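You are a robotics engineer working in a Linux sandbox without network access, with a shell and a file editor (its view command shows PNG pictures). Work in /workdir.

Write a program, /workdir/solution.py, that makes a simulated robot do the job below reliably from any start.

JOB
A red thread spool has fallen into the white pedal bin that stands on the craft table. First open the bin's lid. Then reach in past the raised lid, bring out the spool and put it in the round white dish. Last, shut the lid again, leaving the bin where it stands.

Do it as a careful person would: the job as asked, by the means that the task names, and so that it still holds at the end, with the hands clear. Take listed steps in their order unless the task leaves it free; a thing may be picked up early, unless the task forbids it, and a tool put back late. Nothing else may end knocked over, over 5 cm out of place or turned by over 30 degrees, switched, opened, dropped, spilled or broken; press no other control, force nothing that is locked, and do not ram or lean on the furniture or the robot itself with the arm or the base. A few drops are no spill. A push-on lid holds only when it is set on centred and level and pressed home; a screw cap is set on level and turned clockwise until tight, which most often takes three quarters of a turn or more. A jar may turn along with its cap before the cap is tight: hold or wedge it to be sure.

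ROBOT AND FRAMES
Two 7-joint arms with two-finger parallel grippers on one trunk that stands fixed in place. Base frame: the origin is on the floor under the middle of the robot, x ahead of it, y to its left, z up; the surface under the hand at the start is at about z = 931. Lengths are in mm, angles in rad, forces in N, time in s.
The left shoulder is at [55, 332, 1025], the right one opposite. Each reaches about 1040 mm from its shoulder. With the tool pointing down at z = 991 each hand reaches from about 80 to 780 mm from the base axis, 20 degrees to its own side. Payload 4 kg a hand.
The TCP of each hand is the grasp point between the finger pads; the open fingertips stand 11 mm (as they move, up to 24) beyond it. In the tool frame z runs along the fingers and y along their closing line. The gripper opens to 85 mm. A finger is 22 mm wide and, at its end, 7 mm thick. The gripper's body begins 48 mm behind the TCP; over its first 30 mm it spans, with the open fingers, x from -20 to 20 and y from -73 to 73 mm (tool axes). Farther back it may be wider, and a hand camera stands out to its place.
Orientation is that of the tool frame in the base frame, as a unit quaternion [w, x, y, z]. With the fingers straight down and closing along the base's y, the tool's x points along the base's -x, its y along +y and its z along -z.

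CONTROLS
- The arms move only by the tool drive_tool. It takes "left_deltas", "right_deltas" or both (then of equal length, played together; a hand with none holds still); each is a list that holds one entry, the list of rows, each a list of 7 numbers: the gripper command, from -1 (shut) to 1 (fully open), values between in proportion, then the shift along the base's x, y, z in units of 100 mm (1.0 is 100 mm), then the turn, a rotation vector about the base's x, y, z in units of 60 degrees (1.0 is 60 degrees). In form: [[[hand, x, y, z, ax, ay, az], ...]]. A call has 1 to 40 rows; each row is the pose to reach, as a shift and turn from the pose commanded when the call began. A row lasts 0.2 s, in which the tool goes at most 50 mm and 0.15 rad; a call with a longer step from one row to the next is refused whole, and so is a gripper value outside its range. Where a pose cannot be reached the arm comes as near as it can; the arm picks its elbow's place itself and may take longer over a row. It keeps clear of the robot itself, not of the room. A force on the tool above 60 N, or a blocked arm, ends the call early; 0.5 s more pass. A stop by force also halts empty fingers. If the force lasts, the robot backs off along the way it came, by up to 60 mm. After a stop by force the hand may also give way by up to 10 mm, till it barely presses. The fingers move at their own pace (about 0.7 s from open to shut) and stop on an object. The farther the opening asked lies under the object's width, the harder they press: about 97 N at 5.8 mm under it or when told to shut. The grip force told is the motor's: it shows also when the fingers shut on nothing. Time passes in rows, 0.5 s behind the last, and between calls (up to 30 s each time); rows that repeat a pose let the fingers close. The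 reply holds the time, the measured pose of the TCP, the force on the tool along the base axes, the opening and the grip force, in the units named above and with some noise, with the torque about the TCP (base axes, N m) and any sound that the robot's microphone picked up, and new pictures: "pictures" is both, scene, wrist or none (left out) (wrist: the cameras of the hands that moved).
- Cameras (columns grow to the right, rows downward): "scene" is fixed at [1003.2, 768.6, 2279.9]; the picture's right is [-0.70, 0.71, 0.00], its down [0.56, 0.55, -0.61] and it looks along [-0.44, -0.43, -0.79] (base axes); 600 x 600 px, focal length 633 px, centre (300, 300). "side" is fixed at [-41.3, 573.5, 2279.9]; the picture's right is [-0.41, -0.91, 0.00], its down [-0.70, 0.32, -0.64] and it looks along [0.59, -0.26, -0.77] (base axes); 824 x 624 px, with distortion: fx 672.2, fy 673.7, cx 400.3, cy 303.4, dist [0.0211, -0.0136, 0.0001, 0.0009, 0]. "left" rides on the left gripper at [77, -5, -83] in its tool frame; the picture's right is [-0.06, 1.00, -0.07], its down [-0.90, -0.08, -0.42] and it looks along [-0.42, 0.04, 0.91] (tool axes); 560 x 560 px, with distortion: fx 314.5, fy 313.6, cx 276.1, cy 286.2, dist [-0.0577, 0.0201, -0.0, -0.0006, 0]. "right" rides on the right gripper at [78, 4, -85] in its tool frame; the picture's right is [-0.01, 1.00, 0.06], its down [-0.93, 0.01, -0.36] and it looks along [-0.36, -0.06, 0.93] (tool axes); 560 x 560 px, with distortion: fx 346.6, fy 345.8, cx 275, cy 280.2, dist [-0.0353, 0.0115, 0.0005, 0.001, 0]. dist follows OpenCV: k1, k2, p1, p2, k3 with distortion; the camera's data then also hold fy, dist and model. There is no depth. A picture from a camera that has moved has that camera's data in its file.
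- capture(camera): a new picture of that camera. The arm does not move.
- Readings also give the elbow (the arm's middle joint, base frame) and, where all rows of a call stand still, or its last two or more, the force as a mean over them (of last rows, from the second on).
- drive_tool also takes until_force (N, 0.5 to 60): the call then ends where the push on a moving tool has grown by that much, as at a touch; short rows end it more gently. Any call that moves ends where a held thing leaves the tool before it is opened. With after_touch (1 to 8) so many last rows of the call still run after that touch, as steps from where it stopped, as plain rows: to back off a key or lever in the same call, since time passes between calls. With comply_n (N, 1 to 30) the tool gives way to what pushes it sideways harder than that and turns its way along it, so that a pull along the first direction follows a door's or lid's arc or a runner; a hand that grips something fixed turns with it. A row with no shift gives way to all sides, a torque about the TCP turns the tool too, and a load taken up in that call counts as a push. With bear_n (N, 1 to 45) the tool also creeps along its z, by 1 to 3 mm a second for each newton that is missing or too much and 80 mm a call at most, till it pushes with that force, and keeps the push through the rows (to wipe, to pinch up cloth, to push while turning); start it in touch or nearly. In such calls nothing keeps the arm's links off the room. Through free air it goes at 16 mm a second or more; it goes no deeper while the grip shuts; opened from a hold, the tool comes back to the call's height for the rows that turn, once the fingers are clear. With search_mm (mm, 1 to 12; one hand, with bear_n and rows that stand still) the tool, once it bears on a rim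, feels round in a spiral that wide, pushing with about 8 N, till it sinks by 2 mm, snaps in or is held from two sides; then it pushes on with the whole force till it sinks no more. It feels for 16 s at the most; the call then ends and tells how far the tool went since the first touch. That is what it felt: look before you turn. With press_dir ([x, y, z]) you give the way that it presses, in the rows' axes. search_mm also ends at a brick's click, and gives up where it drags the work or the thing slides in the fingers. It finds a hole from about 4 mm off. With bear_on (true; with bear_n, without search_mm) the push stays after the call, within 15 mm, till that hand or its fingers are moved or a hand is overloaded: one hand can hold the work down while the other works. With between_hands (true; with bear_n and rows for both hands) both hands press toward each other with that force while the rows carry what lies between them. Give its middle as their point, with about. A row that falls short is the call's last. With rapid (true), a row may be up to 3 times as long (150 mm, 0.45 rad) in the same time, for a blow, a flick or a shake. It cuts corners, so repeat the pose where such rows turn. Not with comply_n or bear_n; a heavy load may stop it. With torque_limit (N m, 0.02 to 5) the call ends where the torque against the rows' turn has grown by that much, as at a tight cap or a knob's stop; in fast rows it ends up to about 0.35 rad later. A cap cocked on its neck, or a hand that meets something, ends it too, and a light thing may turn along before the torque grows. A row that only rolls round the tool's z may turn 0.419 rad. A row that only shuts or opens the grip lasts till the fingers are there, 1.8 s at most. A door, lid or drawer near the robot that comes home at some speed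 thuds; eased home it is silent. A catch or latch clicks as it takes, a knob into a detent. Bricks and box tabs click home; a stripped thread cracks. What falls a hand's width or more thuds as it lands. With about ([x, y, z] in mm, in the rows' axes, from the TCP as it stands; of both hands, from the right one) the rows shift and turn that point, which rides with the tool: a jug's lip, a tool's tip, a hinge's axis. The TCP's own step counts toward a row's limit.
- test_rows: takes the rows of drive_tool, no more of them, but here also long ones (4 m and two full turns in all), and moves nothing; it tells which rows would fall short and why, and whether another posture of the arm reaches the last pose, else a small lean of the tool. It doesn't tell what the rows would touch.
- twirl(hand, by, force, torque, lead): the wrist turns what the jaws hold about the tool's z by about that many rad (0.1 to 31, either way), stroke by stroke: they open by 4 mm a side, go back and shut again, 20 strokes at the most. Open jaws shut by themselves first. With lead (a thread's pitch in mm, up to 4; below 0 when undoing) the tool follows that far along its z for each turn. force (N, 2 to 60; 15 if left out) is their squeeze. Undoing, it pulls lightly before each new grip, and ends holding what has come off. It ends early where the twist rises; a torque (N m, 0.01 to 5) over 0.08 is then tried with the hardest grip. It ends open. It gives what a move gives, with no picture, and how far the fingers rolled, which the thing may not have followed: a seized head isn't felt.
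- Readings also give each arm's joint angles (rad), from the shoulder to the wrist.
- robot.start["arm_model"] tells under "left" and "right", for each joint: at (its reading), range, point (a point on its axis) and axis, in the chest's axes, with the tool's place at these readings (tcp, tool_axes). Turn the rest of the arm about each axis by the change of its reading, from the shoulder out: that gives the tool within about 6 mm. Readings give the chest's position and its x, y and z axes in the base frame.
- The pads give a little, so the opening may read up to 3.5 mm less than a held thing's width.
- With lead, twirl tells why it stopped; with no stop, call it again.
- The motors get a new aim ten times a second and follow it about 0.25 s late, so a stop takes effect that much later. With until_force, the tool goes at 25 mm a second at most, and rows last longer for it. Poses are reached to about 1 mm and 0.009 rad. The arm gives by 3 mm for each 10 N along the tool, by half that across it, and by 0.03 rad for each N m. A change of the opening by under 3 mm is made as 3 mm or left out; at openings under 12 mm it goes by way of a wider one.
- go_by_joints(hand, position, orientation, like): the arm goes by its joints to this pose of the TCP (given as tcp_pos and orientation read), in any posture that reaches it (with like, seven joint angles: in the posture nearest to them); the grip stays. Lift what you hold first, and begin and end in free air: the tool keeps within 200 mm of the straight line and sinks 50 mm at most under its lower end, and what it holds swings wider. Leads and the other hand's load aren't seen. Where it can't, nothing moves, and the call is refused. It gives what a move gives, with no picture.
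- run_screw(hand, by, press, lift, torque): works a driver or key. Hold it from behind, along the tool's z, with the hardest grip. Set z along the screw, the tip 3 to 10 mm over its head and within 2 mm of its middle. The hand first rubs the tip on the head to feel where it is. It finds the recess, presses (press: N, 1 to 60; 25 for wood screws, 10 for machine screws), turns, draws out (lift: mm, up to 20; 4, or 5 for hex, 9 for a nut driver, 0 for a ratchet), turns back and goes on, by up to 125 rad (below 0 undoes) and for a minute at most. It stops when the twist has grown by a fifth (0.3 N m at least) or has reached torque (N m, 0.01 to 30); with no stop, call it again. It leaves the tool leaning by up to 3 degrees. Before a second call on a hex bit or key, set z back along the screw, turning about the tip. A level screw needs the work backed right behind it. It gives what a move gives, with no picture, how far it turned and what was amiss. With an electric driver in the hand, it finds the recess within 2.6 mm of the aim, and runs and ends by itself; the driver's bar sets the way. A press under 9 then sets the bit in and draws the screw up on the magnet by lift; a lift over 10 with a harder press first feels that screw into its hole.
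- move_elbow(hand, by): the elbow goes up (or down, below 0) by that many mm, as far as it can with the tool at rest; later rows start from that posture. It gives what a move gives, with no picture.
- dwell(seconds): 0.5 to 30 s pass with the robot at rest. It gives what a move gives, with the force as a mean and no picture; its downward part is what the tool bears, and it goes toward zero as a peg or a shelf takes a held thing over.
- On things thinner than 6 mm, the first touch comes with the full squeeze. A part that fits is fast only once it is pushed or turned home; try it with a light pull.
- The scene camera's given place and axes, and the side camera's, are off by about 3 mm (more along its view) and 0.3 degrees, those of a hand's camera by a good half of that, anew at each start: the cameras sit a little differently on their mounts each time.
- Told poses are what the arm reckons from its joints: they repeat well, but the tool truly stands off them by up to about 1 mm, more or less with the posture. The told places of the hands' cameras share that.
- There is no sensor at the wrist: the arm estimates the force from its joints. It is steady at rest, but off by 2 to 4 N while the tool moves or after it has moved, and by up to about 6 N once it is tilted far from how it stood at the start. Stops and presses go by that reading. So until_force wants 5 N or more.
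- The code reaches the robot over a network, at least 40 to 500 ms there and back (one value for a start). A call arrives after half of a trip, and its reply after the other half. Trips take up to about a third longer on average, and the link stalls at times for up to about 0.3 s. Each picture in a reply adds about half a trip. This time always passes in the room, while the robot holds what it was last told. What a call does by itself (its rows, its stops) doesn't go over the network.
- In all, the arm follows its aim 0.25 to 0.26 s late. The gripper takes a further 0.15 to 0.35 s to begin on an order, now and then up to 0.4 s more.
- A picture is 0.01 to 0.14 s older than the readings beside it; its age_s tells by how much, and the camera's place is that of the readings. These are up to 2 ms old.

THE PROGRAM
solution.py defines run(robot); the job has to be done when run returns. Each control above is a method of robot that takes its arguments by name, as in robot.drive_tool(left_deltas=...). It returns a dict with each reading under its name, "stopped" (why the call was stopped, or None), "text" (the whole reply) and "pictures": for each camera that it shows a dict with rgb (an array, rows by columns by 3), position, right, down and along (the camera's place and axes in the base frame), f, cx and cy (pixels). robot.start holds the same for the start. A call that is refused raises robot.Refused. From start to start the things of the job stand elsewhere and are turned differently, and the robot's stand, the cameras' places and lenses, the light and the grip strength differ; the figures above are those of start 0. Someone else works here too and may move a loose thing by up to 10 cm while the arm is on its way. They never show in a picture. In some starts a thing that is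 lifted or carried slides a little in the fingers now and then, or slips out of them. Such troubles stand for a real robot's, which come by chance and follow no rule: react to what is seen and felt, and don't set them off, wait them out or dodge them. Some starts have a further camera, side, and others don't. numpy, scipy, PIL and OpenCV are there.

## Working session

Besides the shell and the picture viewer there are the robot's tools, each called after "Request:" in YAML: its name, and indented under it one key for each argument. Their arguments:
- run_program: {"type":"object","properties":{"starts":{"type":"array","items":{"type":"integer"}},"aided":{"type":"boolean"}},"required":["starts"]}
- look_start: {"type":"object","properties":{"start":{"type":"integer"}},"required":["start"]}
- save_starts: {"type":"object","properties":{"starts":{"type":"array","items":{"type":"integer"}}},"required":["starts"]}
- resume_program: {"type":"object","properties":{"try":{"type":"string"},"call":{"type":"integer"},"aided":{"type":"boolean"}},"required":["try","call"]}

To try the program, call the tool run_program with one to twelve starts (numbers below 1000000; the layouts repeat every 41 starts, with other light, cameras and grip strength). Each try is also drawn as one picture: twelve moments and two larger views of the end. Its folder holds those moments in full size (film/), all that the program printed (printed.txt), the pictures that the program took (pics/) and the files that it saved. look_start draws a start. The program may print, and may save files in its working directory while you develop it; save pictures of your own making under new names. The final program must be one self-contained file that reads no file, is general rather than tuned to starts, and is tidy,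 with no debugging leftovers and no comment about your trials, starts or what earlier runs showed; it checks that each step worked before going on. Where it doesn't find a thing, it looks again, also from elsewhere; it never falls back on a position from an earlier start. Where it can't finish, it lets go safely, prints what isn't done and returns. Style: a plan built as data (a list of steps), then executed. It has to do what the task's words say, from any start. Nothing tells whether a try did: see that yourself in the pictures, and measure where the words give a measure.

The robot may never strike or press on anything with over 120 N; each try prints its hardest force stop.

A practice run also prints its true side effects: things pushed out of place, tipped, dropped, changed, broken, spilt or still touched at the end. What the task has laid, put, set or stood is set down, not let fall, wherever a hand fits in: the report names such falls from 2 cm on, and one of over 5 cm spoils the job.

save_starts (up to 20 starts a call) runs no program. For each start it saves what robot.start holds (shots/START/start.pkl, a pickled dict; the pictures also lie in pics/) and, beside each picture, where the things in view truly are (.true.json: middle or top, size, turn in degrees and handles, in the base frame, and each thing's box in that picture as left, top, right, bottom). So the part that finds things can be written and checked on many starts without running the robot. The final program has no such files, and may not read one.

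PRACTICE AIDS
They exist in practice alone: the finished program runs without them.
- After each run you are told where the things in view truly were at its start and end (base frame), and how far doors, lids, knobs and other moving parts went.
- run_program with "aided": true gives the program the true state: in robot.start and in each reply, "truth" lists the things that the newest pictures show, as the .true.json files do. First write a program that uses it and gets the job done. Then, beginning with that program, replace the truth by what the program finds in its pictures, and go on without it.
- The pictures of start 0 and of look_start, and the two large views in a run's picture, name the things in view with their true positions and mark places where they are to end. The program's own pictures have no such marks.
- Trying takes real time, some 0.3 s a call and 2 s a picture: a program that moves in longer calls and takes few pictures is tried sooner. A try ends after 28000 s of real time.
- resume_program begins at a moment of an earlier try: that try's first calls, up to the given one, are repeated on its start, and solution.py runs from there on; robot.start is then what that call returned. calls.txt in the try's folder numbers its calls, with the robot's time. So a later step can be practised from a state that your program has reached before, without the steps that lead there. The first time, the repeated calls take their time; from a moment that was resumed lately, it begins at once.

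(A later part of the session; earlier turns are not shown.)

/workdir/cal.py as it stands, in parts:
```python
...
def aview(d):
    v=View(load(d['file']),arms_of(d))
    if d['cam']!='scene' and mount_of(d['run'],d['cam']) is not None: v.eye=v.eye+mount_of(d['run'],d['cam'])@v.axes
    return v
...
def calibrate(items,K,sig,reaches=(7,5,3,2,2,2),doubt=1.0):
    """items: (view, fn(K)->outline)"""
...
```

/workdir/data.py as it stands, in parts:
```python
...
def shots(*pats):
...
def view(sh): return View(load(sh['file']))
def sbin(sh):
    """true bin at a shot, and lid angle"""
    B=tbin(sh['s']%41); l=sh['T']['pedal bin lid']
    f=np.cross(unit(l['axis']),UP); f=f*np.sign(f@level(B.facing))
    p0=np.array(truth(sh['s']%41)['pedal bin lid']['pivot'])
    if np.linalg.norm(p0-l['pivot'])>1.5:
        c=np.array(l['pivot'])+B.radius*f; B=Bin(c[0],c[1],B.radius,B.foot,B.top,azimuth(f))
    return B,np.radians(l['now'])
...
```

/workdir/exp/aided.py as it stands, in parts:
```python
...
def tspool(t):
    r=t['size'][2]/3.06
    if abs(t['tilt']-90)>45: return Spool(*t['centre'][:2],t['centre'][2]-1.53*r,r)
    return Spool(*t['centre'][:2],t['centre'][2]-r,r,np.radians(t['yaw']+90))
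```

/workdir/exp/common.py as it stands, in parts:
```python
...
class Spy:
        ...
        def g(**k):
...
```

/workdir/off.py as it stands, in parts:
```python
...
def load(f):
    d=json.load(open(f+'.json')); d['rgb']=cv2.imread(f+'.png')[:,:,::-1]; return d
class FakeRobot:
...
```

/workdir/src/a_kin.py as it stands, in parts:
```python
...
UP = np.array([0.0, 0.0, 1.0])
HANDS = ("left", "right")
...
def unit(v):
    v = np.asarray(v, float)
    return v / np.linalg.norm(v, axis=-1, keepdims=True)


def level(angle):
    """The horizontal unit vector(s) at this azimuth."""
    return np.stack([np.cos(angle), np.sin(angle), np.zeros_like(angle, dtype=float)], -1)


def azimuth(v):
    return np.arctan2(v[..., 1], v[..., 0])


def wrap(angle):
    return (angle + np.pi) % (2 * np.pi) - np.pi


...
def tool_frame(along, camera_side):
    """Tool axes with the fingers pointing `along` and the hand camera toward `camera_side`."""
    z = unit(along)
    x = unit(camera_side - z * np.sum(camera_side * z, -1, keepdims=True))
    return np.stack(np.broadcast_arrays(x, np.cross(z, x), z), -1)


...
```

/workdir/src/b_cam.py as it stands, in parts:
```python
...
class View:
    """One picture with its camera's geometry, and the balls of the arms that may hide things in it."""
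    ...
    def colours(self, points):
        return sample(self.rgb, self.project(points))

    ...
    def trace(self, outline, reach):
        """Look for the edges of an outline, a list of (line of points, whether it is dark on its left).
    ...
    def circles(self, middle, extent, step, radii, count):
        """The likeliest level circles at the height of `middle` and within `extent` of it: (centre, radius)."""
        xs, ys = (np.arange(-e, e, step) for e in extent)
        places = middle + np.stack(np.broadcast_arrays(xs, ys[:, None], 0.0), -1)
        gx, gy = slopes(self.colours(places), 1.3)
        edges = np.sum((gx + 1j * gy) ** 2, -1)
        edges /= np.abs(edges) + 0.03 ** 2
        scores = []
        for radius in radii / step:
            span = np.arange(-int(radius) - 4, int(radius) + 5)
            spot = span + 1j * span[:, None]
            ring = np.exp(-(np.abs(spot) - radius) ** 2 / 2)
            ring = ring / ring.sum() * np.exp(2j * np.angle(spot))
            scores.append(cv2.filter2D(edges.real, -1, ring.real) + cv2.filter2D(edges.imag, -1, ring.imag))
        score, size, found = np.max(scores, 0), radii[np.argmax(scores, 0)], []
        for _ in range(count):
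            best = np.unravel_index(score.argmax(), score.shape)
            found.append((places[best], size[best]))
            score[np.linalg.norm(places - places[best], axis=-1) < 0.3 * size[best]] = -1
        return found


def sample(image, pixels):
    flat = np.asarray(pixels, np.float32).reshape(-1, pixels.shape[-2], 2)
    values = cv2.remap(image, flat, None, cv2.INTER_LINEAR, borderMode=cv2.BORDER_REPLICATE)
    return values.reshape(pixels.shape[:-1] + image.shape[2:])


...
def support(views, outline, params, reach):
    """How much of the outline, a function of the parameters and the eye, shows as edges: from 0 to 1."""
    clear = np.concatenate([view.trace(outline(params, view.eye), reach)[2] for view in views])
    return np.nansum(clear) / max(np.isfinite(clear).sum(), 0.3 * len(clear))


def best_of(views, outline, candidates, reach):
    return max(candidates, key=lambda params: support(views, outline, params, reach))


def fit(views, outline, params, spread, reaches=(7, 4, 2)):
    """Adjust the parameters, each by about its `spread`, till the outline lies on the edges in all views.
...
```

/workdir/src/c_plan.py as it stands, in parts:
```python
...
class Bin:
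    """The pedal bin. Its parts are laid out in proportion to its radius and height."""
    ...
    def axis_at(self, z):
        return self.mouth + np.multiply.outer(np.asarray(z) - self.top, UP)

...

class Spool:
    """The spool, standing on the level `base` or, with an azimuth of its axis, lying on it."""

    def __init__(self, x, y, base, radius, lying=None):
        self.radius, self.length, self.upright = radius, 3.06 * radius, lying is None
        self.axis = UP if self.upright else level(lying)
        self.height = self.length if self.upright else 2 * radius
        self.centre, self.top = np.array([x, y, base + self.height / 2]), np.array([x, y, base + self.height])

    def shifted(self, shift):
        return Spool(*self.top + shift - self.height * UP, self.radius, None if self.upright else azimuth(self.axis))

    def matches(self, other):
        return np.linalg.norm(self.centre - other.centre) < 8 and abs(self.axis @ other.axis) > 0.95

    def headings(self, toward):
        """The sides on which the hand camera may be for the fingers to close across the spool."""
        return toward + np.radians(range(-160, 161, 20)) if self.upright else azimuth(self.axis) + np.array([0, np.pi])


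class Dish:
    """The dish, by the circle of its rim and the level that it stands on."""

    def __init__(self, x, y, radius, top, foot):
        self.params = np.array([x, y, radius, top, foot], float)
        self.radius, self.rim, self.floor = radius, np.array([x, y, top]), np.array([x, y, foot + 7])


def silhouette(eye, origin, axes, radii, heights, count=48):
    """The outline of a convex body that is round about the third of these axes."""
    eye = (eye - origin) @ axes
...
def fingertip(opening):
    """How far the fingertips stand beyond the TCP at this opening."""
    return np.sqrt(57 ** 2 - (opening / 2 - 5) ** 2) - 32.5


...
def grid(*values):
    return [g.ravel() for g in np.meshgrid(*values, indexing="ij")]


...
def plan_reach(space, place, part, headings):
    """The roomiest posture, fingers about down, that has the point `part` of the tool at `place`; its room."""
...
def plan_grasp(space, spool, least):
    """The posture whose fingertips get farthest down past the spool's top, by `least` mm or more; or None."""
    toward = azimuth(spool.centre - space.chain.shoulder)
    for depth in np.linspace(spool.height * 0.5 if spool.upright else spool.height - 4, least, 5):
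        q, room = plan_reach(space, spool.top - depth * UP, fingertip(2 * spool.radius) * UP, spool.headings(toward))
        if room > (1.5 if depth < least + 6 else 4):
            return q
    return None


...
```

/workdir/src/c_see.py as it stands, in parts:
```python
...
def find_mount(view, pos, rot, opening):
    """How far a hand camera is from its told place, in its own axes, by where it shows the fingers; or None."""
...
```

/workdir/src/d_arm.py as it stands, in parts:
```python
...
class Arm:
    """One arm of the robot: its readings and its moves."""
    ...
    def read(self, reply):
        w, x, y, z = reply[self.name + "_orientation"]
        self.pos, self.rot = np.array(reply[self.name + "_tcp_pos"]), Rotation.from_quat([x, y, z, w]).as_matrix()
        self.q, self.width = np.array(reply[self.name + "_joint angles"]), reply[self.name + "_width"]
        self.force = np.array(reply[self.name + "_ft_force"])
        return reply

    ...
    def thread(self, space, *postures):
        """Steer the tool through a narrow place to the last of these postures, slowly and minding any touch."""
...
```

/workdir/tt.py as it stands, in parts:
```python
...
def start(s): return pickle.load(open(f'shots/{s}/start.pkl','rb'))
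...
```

View /tmp/m.png

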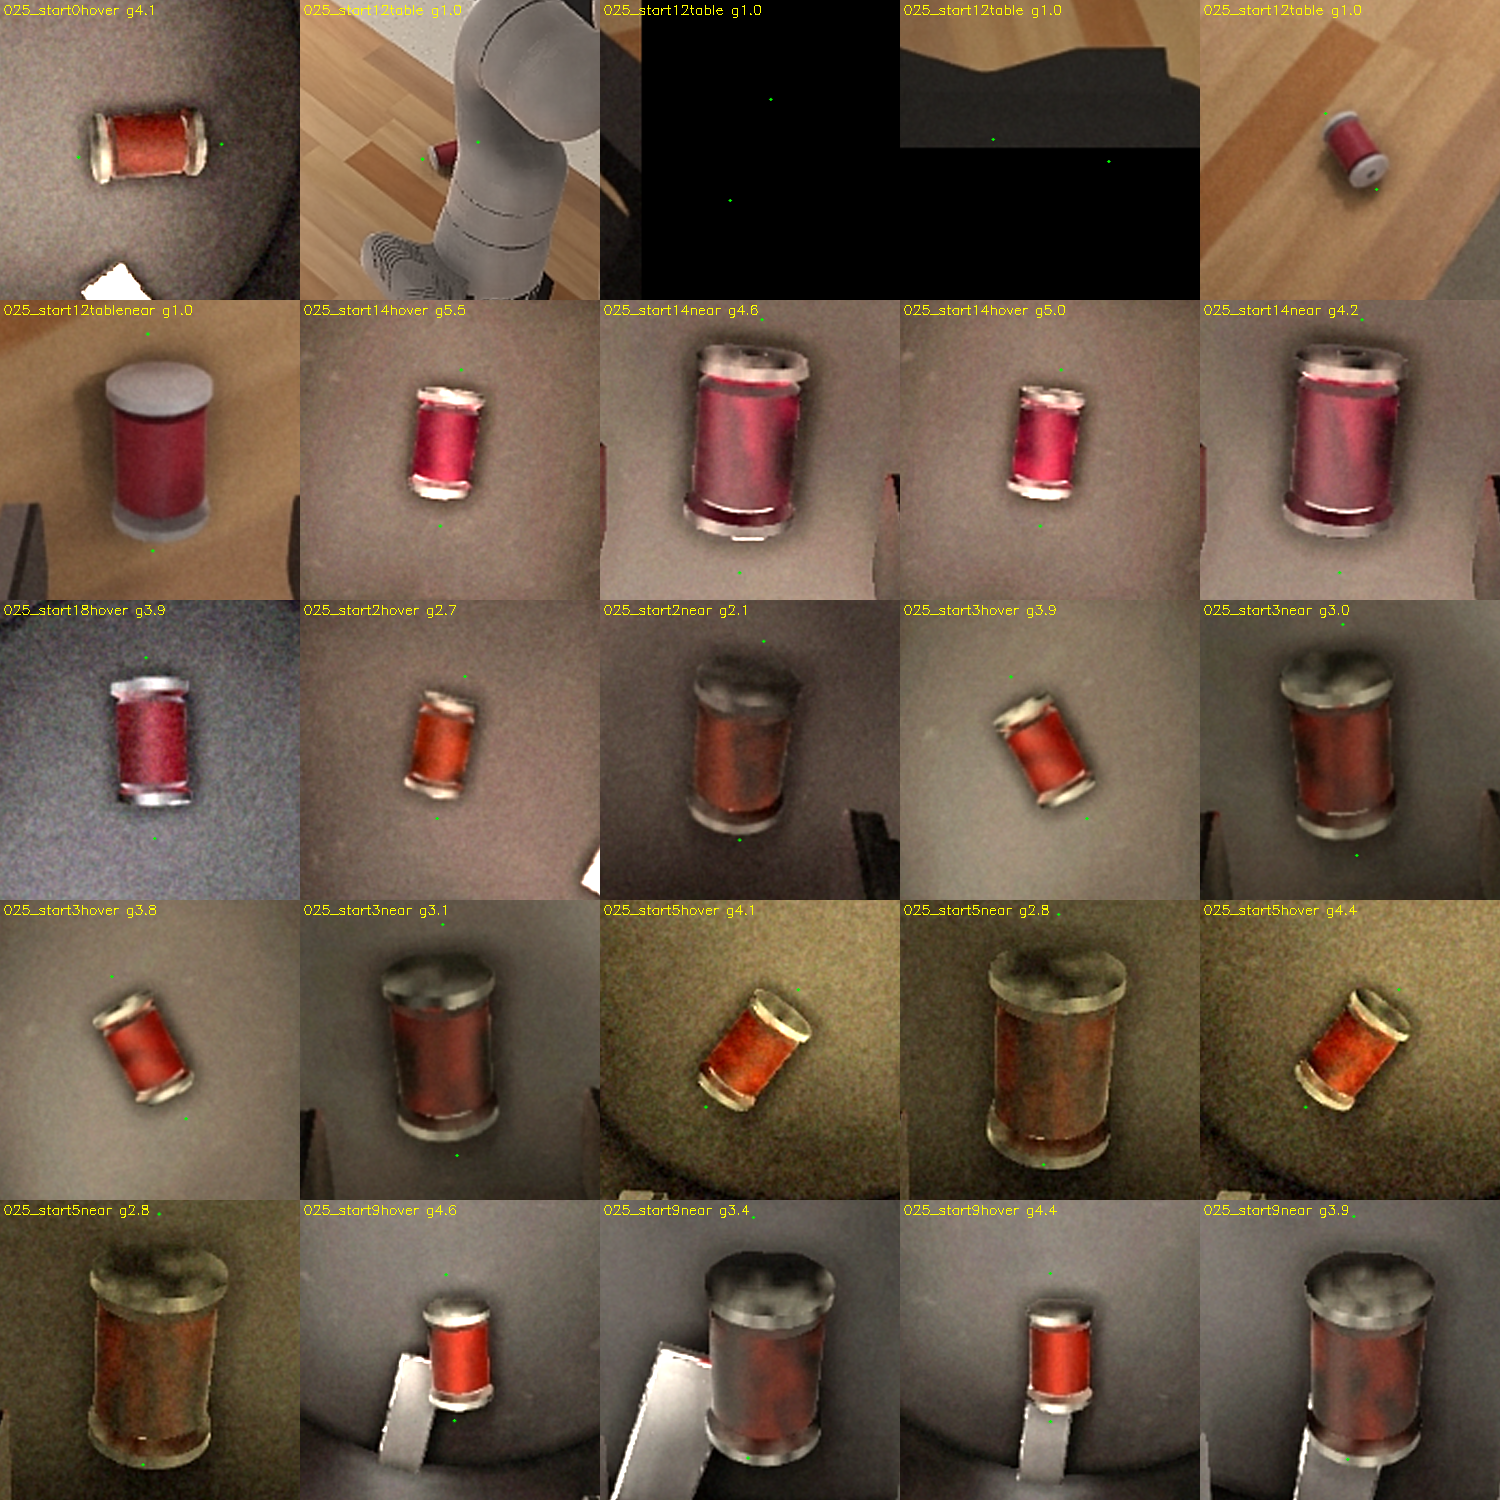

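```bash
cd /workdir && cat > t1.py <<'E'
from cal import *
D=[d for d in shots('023*','024*','025*') if d['tag'] in('hover','near')]
def ring(B,K): return [(B.axis_at(B.floor+K['z'])+K['r']*B.radius*level(-np.linspace(0,2*np.pi,60,endpoint=False)),True)]
items=[]
for d in D:
    v=aview(d); B,l=sbin(d); items.append((v,lambda K,B=B:ring(B,K)))
v,f=items[0]; print(np.nanmean(v.trace(f(dict(r=.91,z=0)),7)[2]), np.nanmean(v.trace([(l[::-1],k) for l,k in f(dict(r=.91,z=0))],7)[2]))
print(calibrate(items,dict(r=0.91,z=0.),dict(r=0.05,z=5)))
print(calibrate(items,dict(r=0.91,z=0.),dict(r=0.05)))
for d in D[::12]:
    B,l=sbin(d); t=d['T']['thread spool']
    if t['tilt']==0: print(t['foot_top_z'][0]-B.floor,end=' ')
E
python t1.py
```

```text
0.4542207791836681 0.034617913681005336
median miss 0.51 shift rms [0.46 0.44 0.3 ] mean [-0.08  0.05  0.01]
{'r': 0.9109, 'z': 4.1012}
median miss 0.52 shift rms [0.47 0.43 0.45] mean [-0.37 -0.05  0.13]
{'r': 0.9244, 'z': 0.0}
-0.4600000000000364 0.37000000000000455 0.029999999999972715 0.13999999999998636 -0.09000000000003183 0.029999999999972715 0.5299999999999727 0.6399999999999864 
```

```bash
cd /workdir && python - <<'E'
s=open('src/c_plan.py').read()
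a=s.index('class Spool:'); b=s.index('class Dish:')
s=s[:a]+'''class Spool:
    """The spool on the level `base`: standing, or lying with its axis at the azimuth `heading`."""

    def __init__(self, x, y, base, radius, heading=0.0, lying=False):
        self.params = np.array([x, y, base, radius, heading, lying], float)
        self.radius, self.length, self.lying = radius, 3.06 * radius, bool(lying)
        self.axis = level(heading) if lying else UP
        self.height, self.span = (2 * radius, self.length) if lying else (self.length, 2 * radius)
        self.centre, self.top = np.array([x, y, base + self.height / 2]), np.array([x, y, base + self.height])

    def shifted(self, shift):
        return Spool(*self.params[:3] + shift, *self.params[3:])

    def headings(self, toward):
        """The sides on which the hand camera may be for the fingers to close on the spool's flanges."""
        return azimuth(self.axis) + np.radians([-90, 90]) if self.lying else toward + np.radians(range(-160, 161, 20))

    def outline(self, eye):
        """The edges seen: of the nearer flange and, unless it is seen end on, of the other one and the thread."""
        sight, r = unit(eye - self.centre), self.radius
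        axes = tool_frame(self.axis * (1 if sight @ self.axis > 0 else -1), sight)
        end = self.length / 2 * UP
        aslant = 1 if abs(sight @ self.axis) < 0.85 else np.nan
        lines = [0.97 * end + r * level(np.linspace(0, 2 * np.pi, 24, endpoint=False)),
                 aslant * r * level(np.linspace(-1.3, 1.3, 10)) - end]
        lines += [np.linspace(-0.6 * end, 0.4 * end, 8) + [0, aslant * side * r, 0] for side in (-0.89, 0.89)]
        return [(self.centre + line @ axes.T, False) for line in lines]


'''+s[b:]
s=s.replace('''    for depth in np.linspace(spool.height * 0.5 if spool.upright else spool.height - 4, least, 5):
        q, room = plan_reach(space, spool.top - depth * UP, fingertip(2 * spool.radius) * UP, spool.headings(toward))''','''    for depth in np.linspace(1.5 * spool.radius, least, 5):
        q, room = plan_reach(space, spool.top - depth * UP, fingertip(spool.span) * UP, spool.headings(toward))''')
open('src/c_plan.py','w').write(s)
open('src/c_see.py','a').write('''

def floor_outline(params, eye):
    bin_ = Bin(*params)
    return [(bin_.axis_at(bin_.floor + 4) + 0.911 * bin_.radius * level(np.radians(range(360, 0, -6))), True)]


def track_floor(view, known):
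    """The bin as a picture of its floor places it, or None."""
    radii = known.radius * np.linspace(0.86, 0.96, 8)
    (centre, _), = view.circles(known.axis_at(known.floor), [1.6 * known.radius] * 2, 1.5, radii, 1)
    params = fit([view], floor_outline, np.r_[centre[:2], known.params[2:]], [10, 10, 0, 10, 0, 0], (10, 5, 3))
    return Bin(*params) if support([view], floor_outline, params, 3) > 0.12 else None


def spool_outline(params, eye):
    return Spool(*params).outline(eye)


def redness(rgb):
    return (rgb[..., 0] - rgb[..., 1]) / (rgb[..., 0] + rgb[..., 1] + 6)


def red_spots(view, middle, extent, count):
    """The places at the height of `middle`, and within `extent` of it, that are most red against their surroundings."""
    places = patch(middle, extent, 2.0)
    red = redness(cv2.GaussianBlur(view.colours(places), (0, 0), 2.0))
    score, spots = red - ndimage.grey_opening(red, 25), []
    for _ in range(count):
        spots.append(places[np.unravel_index(score.argmax(), score.shape)])
        score[np.linalg.norm(places - spots[-1], axis=-1) < 40] = -1
    return spots


def fit_spool(view, guess):
    """The spool near this guess, and its support."""
    params = fit([view], spool_outline, guess.params, [5, 5, 0, 1.5, 0.2 * guess.lying, 0], (8, 4, 2))
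    return Spool(*params), support([view], spool_outline, params, 2)


def spool_at(view, spot, base, radius):
    """The standing or lying spool that best explains a red spot."""
    guesses = [Spool(*spot[:2], base, radius)] + [Spool(*spot[:2], base, radius, a, True) for a in np.radians(range(0, 180, 15))]
    shifts = np.column_stack(grid(*[(-8, -4, 0, 4, 8)] * 2, 0))
    return Spool(*best_of([view], spool_outline, [g.shifted(shift).params for g in guesses for shift in shifts], 4))


def find_spool_in_bin(view, bin_):
    extent, usual = [bin_.bore] * 2, 0.11 * bin_.radius
    guesses = [Spool(*centre[:2], bin_.floor, radius) for centre, radius in
               view.circles(bin_.axis_at(bin_.floor + 3 * usual), extent, 0.7, usual * np.linspace(0.8, 1.2, 10), 2)]
    guesses += [spool_at(view, spot, bin_.floor, usual) for spot in red_spots(view, bin_.axis_at(bin_.floor + usual), extent, 1)]
    return [fit_spool(view, guess) for guess in guesses]
''')
s=open('src/b_cam.py').read()
s=s.replace('''        xs, ys = (np.arange(-e, e, step) for e in extent)
        places = middle + np.stack(np.broadcast_arrays(xs, ys[:, None], 0.0), -1)
''','''        places = patch(middle, extent, step)
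''')
s=s.replace('''def sample(image''','''def patch(middle, extent, step):
    """A level grid of places."""
    xs, ys = (np.arange(-e, e, step) for e in extent)
    return middle + np.stack(np.broadcast_arrays(xs, ys[:, None], 0.0), -1)


def sample(image''')
open('src/b_cam.py','w').write(s)
s=open('exp/aided.py').read()
s=s.replace("np.radians(t['yaw']+90))","np.radians(t['yaw']+90),True)")
open('exp/aided.py','w').write(s)
E
cat > ts.py <<'E'
from cal import *
import sys
D=[d for d in shots(*sys.argv[1:]) if d['tag'] in('hover','near')]; rg=np.random.default_rng(0)
for d in D:
    v=aview(d); B,l=sbin(d); t=d['T']['thread spool']; t0=time.time()
    k=Bin(*B.params+rg.normal(0,1,6)*[10,10,0.5,4,2,0]); b=track_floor(v,k)
    print(d['run'],d['tag'][0],'floor',(b.mouth-B.mouth)[:2].round(0),round(b.floor-B.floor),'%.2f'%support([v],floor_outline,b.params,3),end=' ')
    inb=np.linalg.norm((t['centre']-B.mouth)[:2])<B.radius
    print('in' if inb else 'OUT',t['tilt'],*['| %s %.2f e%s r%.1f'%('L' if s.lying else 'U',u,(s.centre-t['centre']).round(0) if np.linalg.norm(s.centre-t['centre'])<15 else '-',s.radius-t['size'][2]/3.06) for s,u in find_spool_in_bin(v,b)],'%.1fs'%(time.time()-t0))
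E
python ts.py '025*' '024*'
```

```text
025_start0 h floor [0. 1.] 1 0.48 in 0 | U 0.99 e[1. 1. 2.] r-0.2 | U 0.70 e[6. 3. 6.] r2.4 | L 0.40 e- r1.1 0.4s
025_start0 n floor [-0. -0.] 0 0.37 in 0 | U 0.91 e[1. 1. 1.] r-0.1 | U 0.42 e- r-1.9 | U 0.91 e[1. 1. 1.] r-0.1 0.4s
025_start0 h floor [1. 1.] 3 0.49 in 0 | U 0.94 e[1. 0. 3.] r-0.3 | U 0.90 e[ 0. -0.  3.] r-0.4 | L 0.41 e- r1.5 0.4s
025_start0 n floor [-1.  3.] -1 0.37 in 0 | U 0.88 e[-0.  0. -0.] r-0.0 | U 0.15 e- r-1.0 | U 0.36 e[-6. 11.  2.] r1.4 0.4s
025_start0 h floor [1. 1.] 2 0.46 in 90 | U 0.58 e- r-0.3 | U 0.52 e- r3.1 | L 0.65 e[1. 4. 4.] r0.7 0.4s
025_start12 h floor [-1. -4.] 0 0.40 in 0 | U 0.98 e[-0. -3. -1.] r-0.1 | U 0.59 e- r-3.1 | U 0.40 e- r-0.7 0.3s
025_start12 n floor [-1. -4.] 1 0.33 in 0 | U 0.89 e[ 0. -3.  0.] r0.1 | U 0.32 e- r-2.4 | L 0.53 e- r-0.4 0.3s
025_start12 h floor [-0. -3.] -4 0.37 in 0 | U 0.94 e[ 1. -3. -4.] r0.4 | U 0.93 e[ 0. -3. -5.] r0.3 | L 0.41 e- r0.1 0.3s
025_start12 n floor [-2.  4.] -2 0.26 in 0 | U 0.73 e[-0.  2. -2.] r0.3 | U 0.29 e- r-3.0 | U 0.73 e[ 0.  2. -2.] r0.2 0.3s
025_start12 h floor [-2. -3.] 0 0.39 in 0 | U 0.94 e[ 0. -2. -1.] r0.1 | U 0.92 e[ 0. -3. -1.] r-0.1 | L 0.44 e- r-0.1 0.3s
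025_start12 n floor [-1. -3.] -1 0.35 in 0 | U 0.87 e[-0. -2. -1.] r0.2 | U 0.47 e- r-2.6 | U 0.86 e[-0. -2. -1.] r0.2 0.3s
025_start14 h floor [-1.  2.] -6 0.33 in 0 | U 0.94 e[-2.  1. -5.] r0.2 | U 0.81 e[ 0.  2. -4.] r1.2 | L 0.25 e- r-0.2 0.3s
025_start14 n floor [-2.  2.] -2 0.29 in 0 | U 0.97 e[-1.  1. -1.] r0.1 | U 0.24 e- r-2.6 | U 0.45 e[ 6.  2. -1.] r0.5 0.3s
025_start14 h floor [-2.  2.] -2 0.37 in 90 | U 0.54 e[3. 2. 5.] r0.8 | U 0.56 e- r-3.4 | L 0.62 e[-1.  2. -3.] r0.0 0.3s
025_start14 n floor [-2.  1.] -1 0.35 in 90 | U 0.09 e- r-3.6 | U 0.39 e[ 3. -1.  7.] r1.0 | L 0.64 e[ 0.  1. -1.] r-0.2 0.4s
025_start14 h floor [-0.  1.] -4 0.37 in 90 | U 0.59 e- r-3.1 | U 0.54 e[3. 2. 4.] r0.9 | L 0.62 e[-1.  5. -4.] r0.3 0.4s
025_start14 n floor [-1.  1.] 1 0.35 in 90 | U 0.12 e- r-3.8 | U 0.20 e- r-2.4 | L 0.68 e[ 3.  2. -0.] r-0.2 0.4s
025_start18 h floor [2. 0.] 3 0.39 in 0 | U 0.95 e[2. 0. 4.] r-0.0 | U 0.66 e[5. 2. 6.] r1.6 | L 0.33 e- r0.5 0.4s
025_start18 n floor [1. 1.] 7 0.26 in 0 | U 0.95 e[3. 1. 7.] r-0.2 | U 0.26 e- r-1.0 | L 0.36 e- r0.3 0.4s
025_start18 h floor [2. 0.] 2 0.38 in 90 | U 0.58 e[ 3. -1. 10.] r0.7 | U 0.47 e- r-1.2 | L 0.73 e[ 2. -0.  2.] r0.1 0.4s
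025_start2 h floor [-2.  2.] 0 0.44 in 0 | U 0.96 e[0. 1. 0.] r-0.2 | U 0.95 e[0. 1. 1.] r-0.1 | L 0.24 e- r1.4 0.4s
025_start2 n floor [0. 1.] 1 0.47 in 0 | U 0.85 e[1. 1. 1.] r-0.2 | U 0.19 e- r-1.6 | U 0.85 e[1. 1. 1.] r-0.1 0.4s
025_start2 h floor [-1.  1.] 1 0.45 in 0 | U 0.98 e[0. 2. 1.] r-0.1 | U 0.97 e[1. 2. 1.] r-0.0 | L 0.25 e- r0.4 0.4s
025_start2 n floor [-1.  1.] 0 0.54 in 0 | U 0.91 e[0. 1. 0.] r-0.2 | U 0.25 e- r-1.6 | U 0.92 e[0. 2. 0.] r-0.1 0.4s
025_start2 h floor [-1.  2.] 2 0.47 in 90 | U 0.47 e[3. 3. 9.] r-0.6 | U 0.68 e- r-2.5 | L 0.62 e[1. 1. 3.] r-0.2 0.4s
025_start2 n floor [-2. -1.] 0 0.41 in 90 | U 0.16 e- r-1.6 | U 0.18 e- r-0.8 | L 0.22 e- r1.5 0.4s
025_start3 h floor [-0.  1.] 1 0.42 in 0 | U 0.99 e[1. 0. 1.] r-0.1 | U 0.71 e[4. 1. 3.] r1.4 | L 0.19 e- r1.4 0.4s
025_start3 n floor [0. 0.] 0 0.43 in 0 | U 0.88 e[ 1.  0. -0.] r-0.1 | U 0.41 e[14.  4. -3.] r-1.7 | U 0.89 e[ 1.  1. -0.] r-0.0 0.4s
025_start3 h floor [-1.  1.] 0 0.40 in 90 | U 0.57 e[4. 0. 8.] r0.7 | U 0.42 e[ 3. -3. 11.] r2.5 | L 0.63 e[-2. -0.  2.] r1.1 0.4s
025_start3 n floor [-2. -0.] 2 0.52 in 90 | U 0.44 e[-7. -8.  8.] r-0.5 | U 0.42 e- r-0.4 | L 0.48 e[-0.  2.  3.] r0.9 0.4s
025_start3 h floor [-0.  0.] 0 0.39 in 90 | U 0.61 e[4. 1. 8.] r0.7 | U 0.50 e[ 2. -2. 10.] r1.9 | L 0.57 e[-2.  0.  2.] r1.2 0.4s
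025_start3 n floor [-1.  0.] 1 0.49 in 90 | U 0.37 e[-8. -6.  7.] r0.0 | U 0.36 e- r-0.7 | L 0.55 e[-1.  1.  2.] r1.0 0.4s
025_start5 h floor [-0. -0.] 1 0.36 in 0 | U 0.95 e[0. 0. 1.] r0.0 | U 0.66 e[ 4. -2.  4.] r2.0 | U 0.28 e- r-0.5 0.4s
025_start5 n floor [-1. -1.] 1 0.39 in 0 | U 0.80 e[0. 1. 1.] r-0.0 | U 0.44 e[14.  0. -1.] r-1.4 | U 0.83 e[0. 1. 1.] r-0.0 0.4s
025_start5 h floor [-1. -0.] 1 0.36 in 90 | U 0.62 e[ 8. -3.  8.] r0.3 | U 0.44 e- r-2.3 | L 0.83 e[ 1. -0.  1.] r-0.1 0.4s
025_start5 n floor [ 15. -31.] 3 0.15 in 90 | U 0.10 e- r-2.6 | U 0.27 e- r-2.8 | L 0.79 e[ 2. -0.  3.] r-0.5 0.4s
025_start5 h floor [-0.  0.] 1 0.33 in 90 | U 0.59 e[ 7. -3.  9.] r0.2 | U 0.44 e- r-3.6 | L 0.66 e[ 4. -3.  1.] r-0.0 0.4s
025_start5 n floor [ 17. -33.] 7 0.16 in 90 | U 0.17 e- r-2.8 | U 0.36 e- r-3.1 | L 0.39 e- r-0.2 0.4s
025_start9 h floor [ 1. -1.] -1 0.37 in 0 | U 0.99 e[ 1. -1. -1.] r0.1 | U 0.80 e[ 4. -0.  1.] r1.3 | L 0.39 e- r0.0 0.4s
025_start9 n floor [ 2. -0.] 0 0.32 in 0 | U 0.98 e[ 1. -0. -0.] r-0.0 | U 0.13 e- r-2.6 | U 0.98 e[ 1. -0. -0.] r-0.0 0.4s
025_start9 h floor [ 1. -1.] -3 0.41 in 90 | U 0.55 e[6. 1. 3.] r-0.1 | U 0.50 e- r-2.6 | L 0.75 e[-2. -1. -4.] r-1.0 0.4s
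025_start9 n floor [ 2. -1.] 2 0.41 in 90 | U 0.21 e- r-2.5 | U 0.49 e[9. 1. 7.] r-0.9 | L 0.82 e[ 3. -0.  1.] r-0.3 0.4s
025_start9 h floor [ 1. -1.] -3 0.42 in 90 | U 0.60 e[ 5. -1.  3.] r-0.6 | U 0.51 e[11.  1.  7.] r1.9 | L 0.73 e[-1. -2. -3.] r-0.3 0.4s
025_start9 n floor [1. 0.] 0 0.30 in 90 | U 0.22 e- r-1.9 | U 0.36 e- r0.3 | L 0.78 e[ 1. -1. -0.] r-0.3 0.4s
024_start16 h floor [-0.  1.] 2 0.38 in 0 | U 0.99 e[1. 2. 2.] r0.0 | U 0.67 e[3. 5. 5.] r2.0 | L 0.24 e- r0.7 0.4s
024_start16 n floor [-2. -1.] 0 0.18 in 0 | U 0.66 e[-2. -0. -1.] r-0.3 | U 0.11 e- r-3.0 | U 0.74 e[-0. -0.  0.] r0.2 0.4s
024_start16 h floor [0. 0.] 3 0.37 in 0 | U 0.99 e[2. 1. 3.] r0.1 | U 0.55 e[ 7. -1.  7.] r2.5 | U 0.99 e[2. 1. 3.] r0.1 0.4sTraceback (most recent call last):
  File "/workdir/ts.py", line 7, in <module>
    print(d['run'],d['tag'][0],'floor',(b.mouth-B.mouth)[:2].round(0),round(b.floor-B.floor),'%.2f'%support([v],floor_outline,b.params,3),end=' ')
                                        ^^^^^^^
AttributeError: 'NoneType' object has no attribute 'mouth'
```

```bash
cd /workdir && python - <<'E'
s=open('src/c_plan.py').read()
a=s.index('    def outline(self, eye):\n        """The edges seen: of the nearer'); b=s.index('class Dish:')
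s=s[:a]+'''    def facing(self, eye):
        """Axes with the first across the spool toward the eye and the third out of its nearer end."""
        sight = unit(eye - self.centre)
        return tool_frame(self.axis * (1 if sight @ self.axis > 0 else -1), sight), abs(sight @ self.axis) > 0.85

    def outline(self, eye):
        """The edges seen: of the nearer flange and, unless it is seen end on, of the other one and the thread."""
        axes, end_on = self.facing(eye)
        r, end, shown = self.radius, self.length / 2 * UP, np.nan if end_on else 1
        lines = [0.97 * end + r * level(np.radians(range(0, 360, 15))), shown * r * level(np.linspace(-1.3, 1.3, 10)) - end]
        lines += [np.linspace(-0.6 * end, 0.4 * end, 8) + [0, shown * side * r, 0] for side in (-0.89, 0.89)]
        return [(self.centre + line @ axes.T, False) for line in lines]

    def surfaces(self, eye):
        """Points seen on the thread (end on: round the spool), and points on the flanges."""
        axes, end_on = self.facing(eye)
        r, end = self.radius, self.length / 2 * UP
        ring, arc = r * level(np.radians(range(0, 360, 45))), r * level(np.linspace(-0.9, 0.9, 5))
        if end_on:
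            thread, flanges = [end + 1.6 * ring], [end + 0.6 * ring]
        else:
            thread = [0.89 * arc + share * end for share in (-0.6, -0.3, 0, 0.3)]
            flanges = [end + 0.6 * ring, arc + 0.93 * end, arc - 0.93 * end]
        return [self.centre + np.concatenate(part) @ axes.T for part in (thread, flanges)]


'''+s[b:]
open('src/c_plan.py','w').write(s)
s=open('src/c_see.py').read()
a=s.index('def fit_spool')
s=s[:a]+'''def spool_merit(view, spool, reach):
    """How well a picture bears out this spool, by its edges and by its red thread between pale flanges."""
    thread, flanges = (redness(view.colours(part).mean(0)) for part in spool.surfaces(view.eye))
    return support([view], spool_outline, spool.params, reach) + 1.5 * (thread - flanges)


def spool_at(view, spot, base, radius):
    """The standing or lying spool that best explains a red spot."""
    poses = [(0, False)] + [(heading, True) for heading in np.radians(range(0, 180, 15))]
    guesses = [Spool(x, y, base, radius, *pose) for pose in poses for x, y in zip(*grid(*spot[:2, None] + np.arange(-8, 9, 4)))]
    return max(guesses, key=lambda spool: spool_merit(view, spool, 4))


def likeliest_spool(view, guesses, least):
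    """The best of the spools near these guesses, if it has that much merit."""
    spools = [Spool(*fit([view], spool_outline, guess.params, [5, 5, 0, 1, 0.2 * guess.lying, 0], (8, 4, 2)))
              for guess in guesses]
    best = max(spools, key=lambda spool: spool_merit(view, spool, 2))
    return best if spool_merit(view, best, 2) > least else None


def find_spool_in_bin(view, bin_):
    extent, usual = [bin_.bore] * 2, 0.11 * bin_.radius
    tops = view.circles(bin_.axis_at(bin_.floor + 3 * usual), extent, 0.7, usual * np.linspace(0.8, 1.2, 10), 2)
    spot, = red_spots(view, bin_.axis_at(bin_.floor + usual), extent, 1)
    guesses = [Spool(*centre[:2], bin_.floor, radius) for centre, radius in tops]
    return likeliest_spool(view, guesses + [spool_at(view, spot, bin_.floor, usual)], -9)
'''
open('src/c_see.py','w').write(s)
E
cat > ts.py <<'E'
from cal import *
import sys
D=[d for d in shots(*sys.argv[1:]) if d['tag'] in('hover','near')]; rg=np.random.default_rng(0)
last=None
for d in D:
    v=aview(d); B,l=sbin(d); t=d['T']['thread spool']; t0=time.time()
    if d['tag']=='hover':
        k=Bin(*B.params+rg.normal(0,1,6)*[10,10,0.5,4,2,0]); b=track_floor(v,k)
        print('\n'+d['run'][2:],(b.mouth-B.mouth)[:2].round(0),round(b.floor-B.floor),'%.2f'%support([v],floor_outline,b.params,3),end=' ')
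        s=find_spool_in_bin(v,b)
    else: s=likeliest_spool(v,[s],-9)
    inb=np.linalg.norm((t['centre']-B.mouth)[:2])<B.radius
    print('|',t['tilt'] if inb else 'OUT','%s %.2f e%s r%.1f'%('L%d'%np.degrees(wrap(2*(azimuth(s.axis)-np.radians(t['yaw']+90)))/2) if s.lying else 'U',spool_merit(v,s,2),(s.centre-t['centre']).round(0) if np.linalg.norm(s.centre-t['centre'])<15 else '-',s.radius-t['size'][2]/3.06),end='')
E
python ts.py '025*' '024*' '023*'
```

```text
5_start0 [0. 1.] 1 0.48 | 0 U 1.01 e[1. 1. 2.] r-0.2| 0 U 0.93 e[1. 1. 2.] r-0.2
5_start0 [1. 1.] 2 0.49 | 0 U 0.96 e[1. 0. 3.] r-0.3| 0 U 0.91 e[-1.  1.  3.] r-0.3
5_start0 [1. 1.] 3 0.46 | 90 L4 1.12 e[2. 5. 5.] r0.9
5_start12 [-1. -4.] 0 0.40 | 0 U 0.99 e[-0. -3. -0.] r-0.1| 0 U 0.10 e- r-0.3
5_start12 [ 0. -3.] -3 0.37 | 0 U 0.96 e[ 1. -3. -3.] r0.3| 0 U 0.93 e[ 0.  2. -3.] r0.3
5_start12 [-2. -3.] 0 0.38 | 0 U 0.97 e[ 1. -2. -0.] r0.0| 0 U 0.87 e[ 0. -2. -0.] r0.1
5_start14 [-1.  1.] -5 0.33 | 0 U 0.98 e[-2.  1. -5.] r0.2| 0 U 1.02 e[-2.  1. -4.] r0.3
5_start14 [-2.  2.] -3 0.37 | 90 L1 1.34 e[-1.  2. -3.] r0.0| 90 L0 0.97 e[-1.  2. -3.] r0.1
5_start14 [-1.  1.] -5 0.37 | 90 L0 1.38 e[-0.  2. -5.] r0.2| 90 L0 1.02 e[-1.  2. -5.] r0.0
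5_start18 [2. 0.] 4 0.38 | 0 U 0.96 e[2. 0. 5.] r-0.1| 0 U 0.97 e[2. 0. 5.] r-0.0
5_start18 [2. 0.] 1 0.39 | 90 L0 1.43 e[2. 0. 1.] r-0.0
5_start2 [-2.  2.] -1 0.44 | 0 U 1.00 e[-0.  1. -0.] r-0.1| 0 U 0.90 e[ 0.  1. -0.] r-0.1
5_start2 [-2.  1.] -2 0.45 | 0 U 1.01 e[-0.  2. -1.] r-0.0| 0 U 0.96 e[-0.  1. -1.] r-0.0
5_start2 [-1.  2.] 0 0.47 | 90 L-3 1.08 e[2. 1. 1.] r0.8| 90 L0 0.75 e[3. 0. 1.] r0.3
5_start3 [-1.  1.] 0 0.42 | 0 U 1.04 e[ 1.  0. -0.] r-0.1| 0 U 0.93 e[ 1.  0. -0.] r-0.1
5_start3 [-0.  1.] 2 0.40 | 90 L5 1.12 e[ 2. -1.  2.] r0.7| 90 L1 0.70 e[ 1. -1.  3.] r0.9
5_start3 [0. 0.] 2 0.39 | 90 L0 1.14 e[3. 1. 3.] r1.1| 90 L2 0.51 e[3. 1. 3.] r0.6
5_start5 [-1. -0.] -1 0.36 | 0 U 1.00 e[-0.  0. -0.] r0.1| 0 U 0.89 e[-0.  1. -1.] r0.1
5_start5 [0. 0.] -1 0.38 | 90 L0 1.47 e[ 0. -0. -1.] r0.0| 90 L0 1.02 e[-1.  0. -2.] r-0.1
5_start5 [-1.  0.] -2 0.33 | 90 L-1 1.30 e[ 2. -1. -1.] r0.6| 90 L0 0.83 e[ 2. -1. -1.] r0.7
5_start9 [ 1. -2.] -2 0.37 | 0 U 1.02 e[ 1. -1. -2.] r0.1| 0 U 1.01 e[ 1. -0. -2.] r0.1
5_start9 [ 1. -1.] -2 0.41 | 90 L4 1.31 e[ 3.  0. -1.] r0.6| 90 L0 1.03 e[ 1. -1. -2.] r-0.1
5_start9 [ 1. -1.] -2 0.42 | 90 L1 1.32 e[ 3. -0. -1.] r0.7| 90 L0 1.00 e[ 0. -1. -2.] r-0.1
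4_start16 [-0.  1.] 1 0.38 | 0 U 1.02 e[1. 1. 2.] r0.1| 0 U 0.05 e- r0.1
4_start16 [1. 0.] 3 0.37 | 0 U 1.01 e[2. 0. 3.] r0.0| 0 U 0.96 e[2. 1. 3.] r-0.2
4_start18 [3. 1.] 6 0.36 | 0 U 0.96 e[2. 1. 6.] r-0.1| 0 U 0.96 e[2. 0. 6.] r-0.1
4_start20 [ 1. -1.] 3 0.33 | 0 U 1.03 e[ 3. -0.  3.] r-0.2| 0 U 0.06 e- r-0.1
4_start20 [ 0. -1.] 1 0.36 | 0 U 1.01 e[2. 0. 1.] r-0.1| 0 U 0.98 e[ 2. -0.  1.] r-0.1
4_start21 [-0.  1.] -2 0.42 | 0 U 0.93 e[ 1.  0. -1.] r0.2
4_start21 [1. 1.] 2 0.31 | 0 U 1.00 e[1. 2. 2.] r0.0| 0 U 0.83 e[2. 2. 2.] r-0.0
4_start21 [0. 2.] -3 0.31 | OUT U 0.47 e- r-3.5
4_start21 [-1.  2.] -3 0.33 | OUT U 0.49 e- r-2.1
4_start23 [0. 2.] -4 0.38 | 0 U 1.02 e[ 0.  2. -4.] r0.2| 0 U 0.12 e- r0.3
4_start23 [-1.  2.] 0 0.35 | 0 U 1.01 e[ 0.  2. -1.] r0.1| 0 U 1.06 e[-0.  1. -1.] r-0.0
4_start26 [-1.  0.] -4 0.37 | 0 U 1.01 e[-1. -0. -4.] r0.3
4_start26 [ 0. -1.] -1 0.40 | 0 U 1.02 e[-0. -1. -1.] r0.1| 0 U 1.01 e[-0. -1. -1.] r0.0
4_start26 [ 1. -1.] 1 0.40 | OUT U 0.30 e- r-5.5
4_start26 [ 0. -1.] -3 0.39 | OUT U 0.48 e- r-5.6
4_start54 [1. 1.] -2 0.46 | 0 U 0.95 e[ 1.  1. -1.] r0.1
4_start54 [1. 1.] -1 0.41 | 0 U 0.97 e[ 0.  0. -0.] r0.1| 0 U 0.98 e[ 0.  0. -0.] r0.1
4_start54 [1. 1.] -3 0.43 | OUT U 0.58 e- r-3.8
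4_start54 [2. 1.] -3 0.41 | OUT U 0.49 e- r-4.0
4_start63 [-1. -2.] 1 0.41 | 0 U 1.00 e[ 1. -1.  1.] r-0.2
4_start63 [-1. -0.] 1 0.42 | 0 U 1.01 e[ 0. -1.  2.] r-0.2| 0 U 1.03 e[ 1. -0.  1.] r-0.3
4_start63 [-1. -2.] 3 0.41 | OUT L67 0.52 e- r0.1
4_start63 [-1. -2.] 0 0.44 | OUT U 0.53 e- r-3.4
4_start65 [-3. -0.] 1 0.42 | 0 U 1.02 e[-1.  0.  1.] r-0.1
4_start65 [-2. -0.] 3 0.38 | 0 U 1.00 e[1. 0. 3.] r-0.3| 0 U 0.86 e[1. 1. 3.] r-0.4
4_start65 [-3. -0.] 2 0.40 | OUT U 0.35 e- r-1.8
4_start8 [-1. -0.] -1 0.38 | 0 U 1.03 e[ 0.  0. -0.] r-0.0| 0 U 0.93 e[ 0.  1. -0.] r-0.1
3_start0 [0. 1.] 1 0.46 | 0 U 1.02 e[1. 1. 1.] r-0.1| 0 U 0.88 e[1. 1. 1.] r-0.1
3_start1 [ 0. -0.] 1 0.44 | 0 U 0.99 e[2. 0. 2.] r0.2| 0 U 0.06 e- r0.3
3_start1 [ 1. -0.] -1 0.45 | 0 U 1.05 e[ 2. -1.  1.] r0.5| 0 U 0.99 e[ 1. -0.  0.] r0.2
3_start13 [-0.  0.] -3 0.42 | 0 U 1.00 e[-0.  0. -2.] r0.2
3_start13 [-1.  0.] -1 0.39 | 0 U 1.02 e[ 1.  1. -0.] r0.1| 0 U 1.03 e[ 1.  1. -0.] r0.1
3_start13 [-1.  1.] -1 0.41 | OUT U 0.48 e- r-3.5
3_start13 [-1. -0.] -2 0.44 | OUT U 0.56 e- r-3.8
3_start14 [-1.  2.] -4 0.35 | 0 U 1.01 e[-1.  1. -3.] r0.1| 0 U 1.03 e[-1.  1. -3.] r0.2
3_start18 [2. 1.] 8 0.41 | 0 U 1.00 e[3. 1. 8.] r-0.3| 0 U 0.96 e[3. 1. 8.] r-0.3
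3_start2 [-1.  1.] 1 0.44 | 0 U 1.04 e[0. 2. 2.] r-0.2| 0 U 0.97 e[1. 2. 1.] r-0.2
3_start22 [1. 3.] 5 0.43 | 0 U 0.99 e[1. 4. 5.] r-0.3
3_start22 [4. 3.] 4 0.36 | 0 U 1.05 e[2. 3. 5.] r-0.2| 0 U 0.82 e[2. 3. 5.] r-0.1
3_start22 [4. 3.] 6 0.41 | OUT U 0.49 e- r-3.2
3_start22 [2. 4.] 7 0.46 | OUT U 0.54 e- r-3.4
3_start24 [-1.  0.] 1 0.44 | 0 U 0.89 e[0. 0. 1.] r-0.2
3_start24 [0. 1.] -3 0.34 | 0 U 0.90 e[ 0.  0. -2.] r-0.1
3_start24 [0. 1.] -4 0.36 | 0 U 1.02 e[-0.  0. -3.] r-0.0| 0 U 0.97 e[-0.  1. -3.] r0.3
3_start24 [0. 0.] 3 0.36 | OUT U 0.53 e- r-1.5
3_start24 [-0.  0.] 0 0.39 | OUT U 0.64 e- r-1.8
3_start26 [-1. -1.] 0 0.37 | 0 U 1.02 e[ 0. -0. -1.] r0.0
3_start26 [-0. -0.] -2 0.43 | 0 U 0.99 e[ 0. -0. -2.] r0.2| 0 U 0.98 e[-0. -0. -2.] r0.1
3_start26 [ 1. -2.] -3 0.40 | OUT U 0.53 e- r-5.6
3_start3 [-0.  0.] 1 0.42 | 0 U 1.03 e[1. 1. 1.] r-0.1| 0 U 0.90 e[1. 1. 1.] r-0.2
3_start5 [-0.  0.] 0 0.36 | 0 U 1.04 e[0. 1. 0.] r0.1| 0 U 0.85 e[0. 1. 0.] r0.0
3_start9 [ 1. -1.] 0 0.43 | 0 U 1.02 e[ 2. -1. -0.] r0.0| 0 U 1.01 e[ 1. -0. -0.] r0.0
```

```bash
cd /workdir && sed -i 's/bin_.floor, usual)\], -9)/bin_.floor, usual)], 0.75)/' src/c_see.py && cat > t1.py <<'E'
from cal import *
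D=shots('023*','024*')
for r in sorted({d['run'] for d in D}):
    for h in HANDS:
        b=[d for d in D if d['run']==r and d['cam']==h]
        if not any(d['tag']=='hover' for d in b): continue
        S=start(b[0]['s']%41); a=Arm(FakeRobot(S),h); v0=View(load(f'runs/{r}/pics/000_{h}'))
        out=[find_mount(v0,a.pos,a.rot,85.15)]
        for d in b:
            if d['tag'] in('bin','lid','standoff'):
                v=view(d); rot=v.axes.T@v0.axes@a.rot; pos=v.eye-rot@((v0.eye-a.pos)@a.rot)
                out.append(find_mount(v,pos,rot,d['rd'][h+'_width']))
        print(r[2:],*[o.round(1) if o is not None else '-' for o in out])
E
python t1.py
```

```text
3_start0 [2.4 0.6 1.5] - [2.4 0.6 1.6] [2.3 0.8 3.9] [2.4 0.8 3.8] [2.4 0.5 2.1] [2.3 0.5 2.3] -
3_start1 - [0.6 0.2 0.5] - [0.7 0.4 3.1] [0.7 0.4 3.2] - [0.6 0.4 1.4] [0.5 0.4 1.8]
3_start13 [-1.1 -0.2 -0. ] - [-1.  -0.1  0.1] [-1.   0.2  2.6] [-1.   0.1  2.5] - [-1.1 -0.2 -0.1] -
3_start14 [-0.3  2.8  0.2] - [-0.3  2.7  0.2] [-0.2  3.   2.3] [-0.2  3.   2.3] [-0.2  2.9  2.3] [-0.2  2.8  1.4] [-0.1  2.9  1.2]
3_start18 - [-1.2 -0.   5.8] [-1.3 -0.1  5.8] [-1.4  0.1  8.3] [-1.3  0.   8.1] [-1.2 -0.   7.3] [-1.2 -0.1  5.9] -
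3_start2 [2.1 1.2 2.5] [2.1 1.1 2.3] [2.  1.1 2.3] [2.  1.1 4.8] [2.  1.2 4.5] [2.  1.2 4.3] [2.  1.1 4.2] [2.  1.2 3.8]
3_start22 - - [ 1.5 -0.2  3.9] [ 1.6 -0.1  5.7] [ 1.5 -0.1  5.7] - [ 1.5 -0.3  3.9] -
3_start24 [-0.2  0.9 -3.4] [-0.2  0.9 -3.2] [-0.2  0.9 -3.1] [-0.3  1.  -0.9] [-0.3  1.  -0.8] - [-0.2  0.9 -3.5] -
3_start26 [ 3.5 -1.3  2.6] [ 3.4 -1.4  2.5] [ 3.4 -1.4  2.5] [ 3.5 -1.3  5.5] [ 3.5 -1.3  5.4]
3_start3 [ 2.1  0.3 -1.3] [ 2.1  0.3 -1.6] [ 2.1  0.3 -1.6] [2.  0.3 1.1] [2.  0.2 0.8] [2.  0.3 1.6] [ 2.   0.2 -1.1] [ 2.1  0.2 -0.9]
3_start5 [-0.5 -0.7  2.6] [-0.5 -0.8  2.6] [-0.5 -0.9  2.6] [-0.3 -0.6  4.7] [-0.3 -0.6  4.6] [-0.4 -0.8  4.4] [-0.4 -0.8  3.1] [-0.4 -0.7  3.3]
3_start9 [-2.4 -2.6 -0.2] [-2.4 -2.5 -0.2] [-2.4 -2.6 -0.3] [-2.4 -2.4  2.2] [-2.3 -2.3  2. ] [-2.3 -2.5  2. ] [-2.4 -2.5  0.7] [-2.4 -2.5  0.7]
4_start16 - - - [ 0.5 -1.1  3. ] [ 0.5 -1.2  2.5] - [ 0.6 -1.3  2. ] [ 0.5 -1.3  1.9]
4_start18 - [-1.2 -0.1  5.8] [-1.2 -0.   5.8] [-1.4  0.1  8.3] [-1.3  0.   8. ] [-1.3  0.   8.1] [-1.3 -0.1  6.2] [-1.3 -0.   6.4]
4_start20 - - [-0.5 -0.2  0.9] [-0.6 -0.3  2.7] [-0.6 -0.3  2.7] [-0.6 -0.4  2.9] [-0.7 -0.3  3.5] [-0.7 -0.2  3.5]
4_start21 - [ 0.8 -0.2 -0. ] [ 0.7 -0.2  0. ] [ 0.7 -0.1  2.1] [ 0.7 -0.1  1.8] - [ 0.6 -0.3  1.1] [ 0.7 -0.2  1.2]
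4_start23 [ 0.4 -3.  -2. ] - [ 0.4 -2.8 -1.7] [ 0.5 -2.8  0.3] - - - [ 0.4 -2.9 -0.8]
4_start26 [ 3.5 -1.3  2.6] [ 3.4 -1.3  2.5] [ 3.4 -1.4  2.5] [ 3.5 -1.3  5.4] [ 3.5 -1.3  5.4] - [ 3.5 -1.4  3.1] [ 3.4 -1.4  3.2]
4_start54 [2.1 0.7 4.1] - [2.1 0.7 3.8] [2.1 0.8 5.6] [2.2 0.8 5.7] - [2.1 0.7 4.2] [2.  0.8 4.4]
4_start63 [-0.8  0.4  2.7] [-0.8  0.4  2.7] [-0.8  0.4  2.6] [-0.7  0.5  4.2] [-0.7  0.5  4.2] - [-0.8  0.4  3.3] [-0.7  0.4  3.3]
4_start65 [ 2.1 -0.4  0.2] - [ 2.1 -0.5  0.2] [ 2.  -0.1  2.9] -
4_start8 [ 0.7 -1.2 -0.5] [ 0.7 -1.3 -0.8] [ 0.6 -1.2 -0.7] - [ 0.7 -1.1  1.9] [ 0.7 -1.   2.6] [ 0.7 -1.3 -0.3] [ 0.7 -1.3 -0.3]
```

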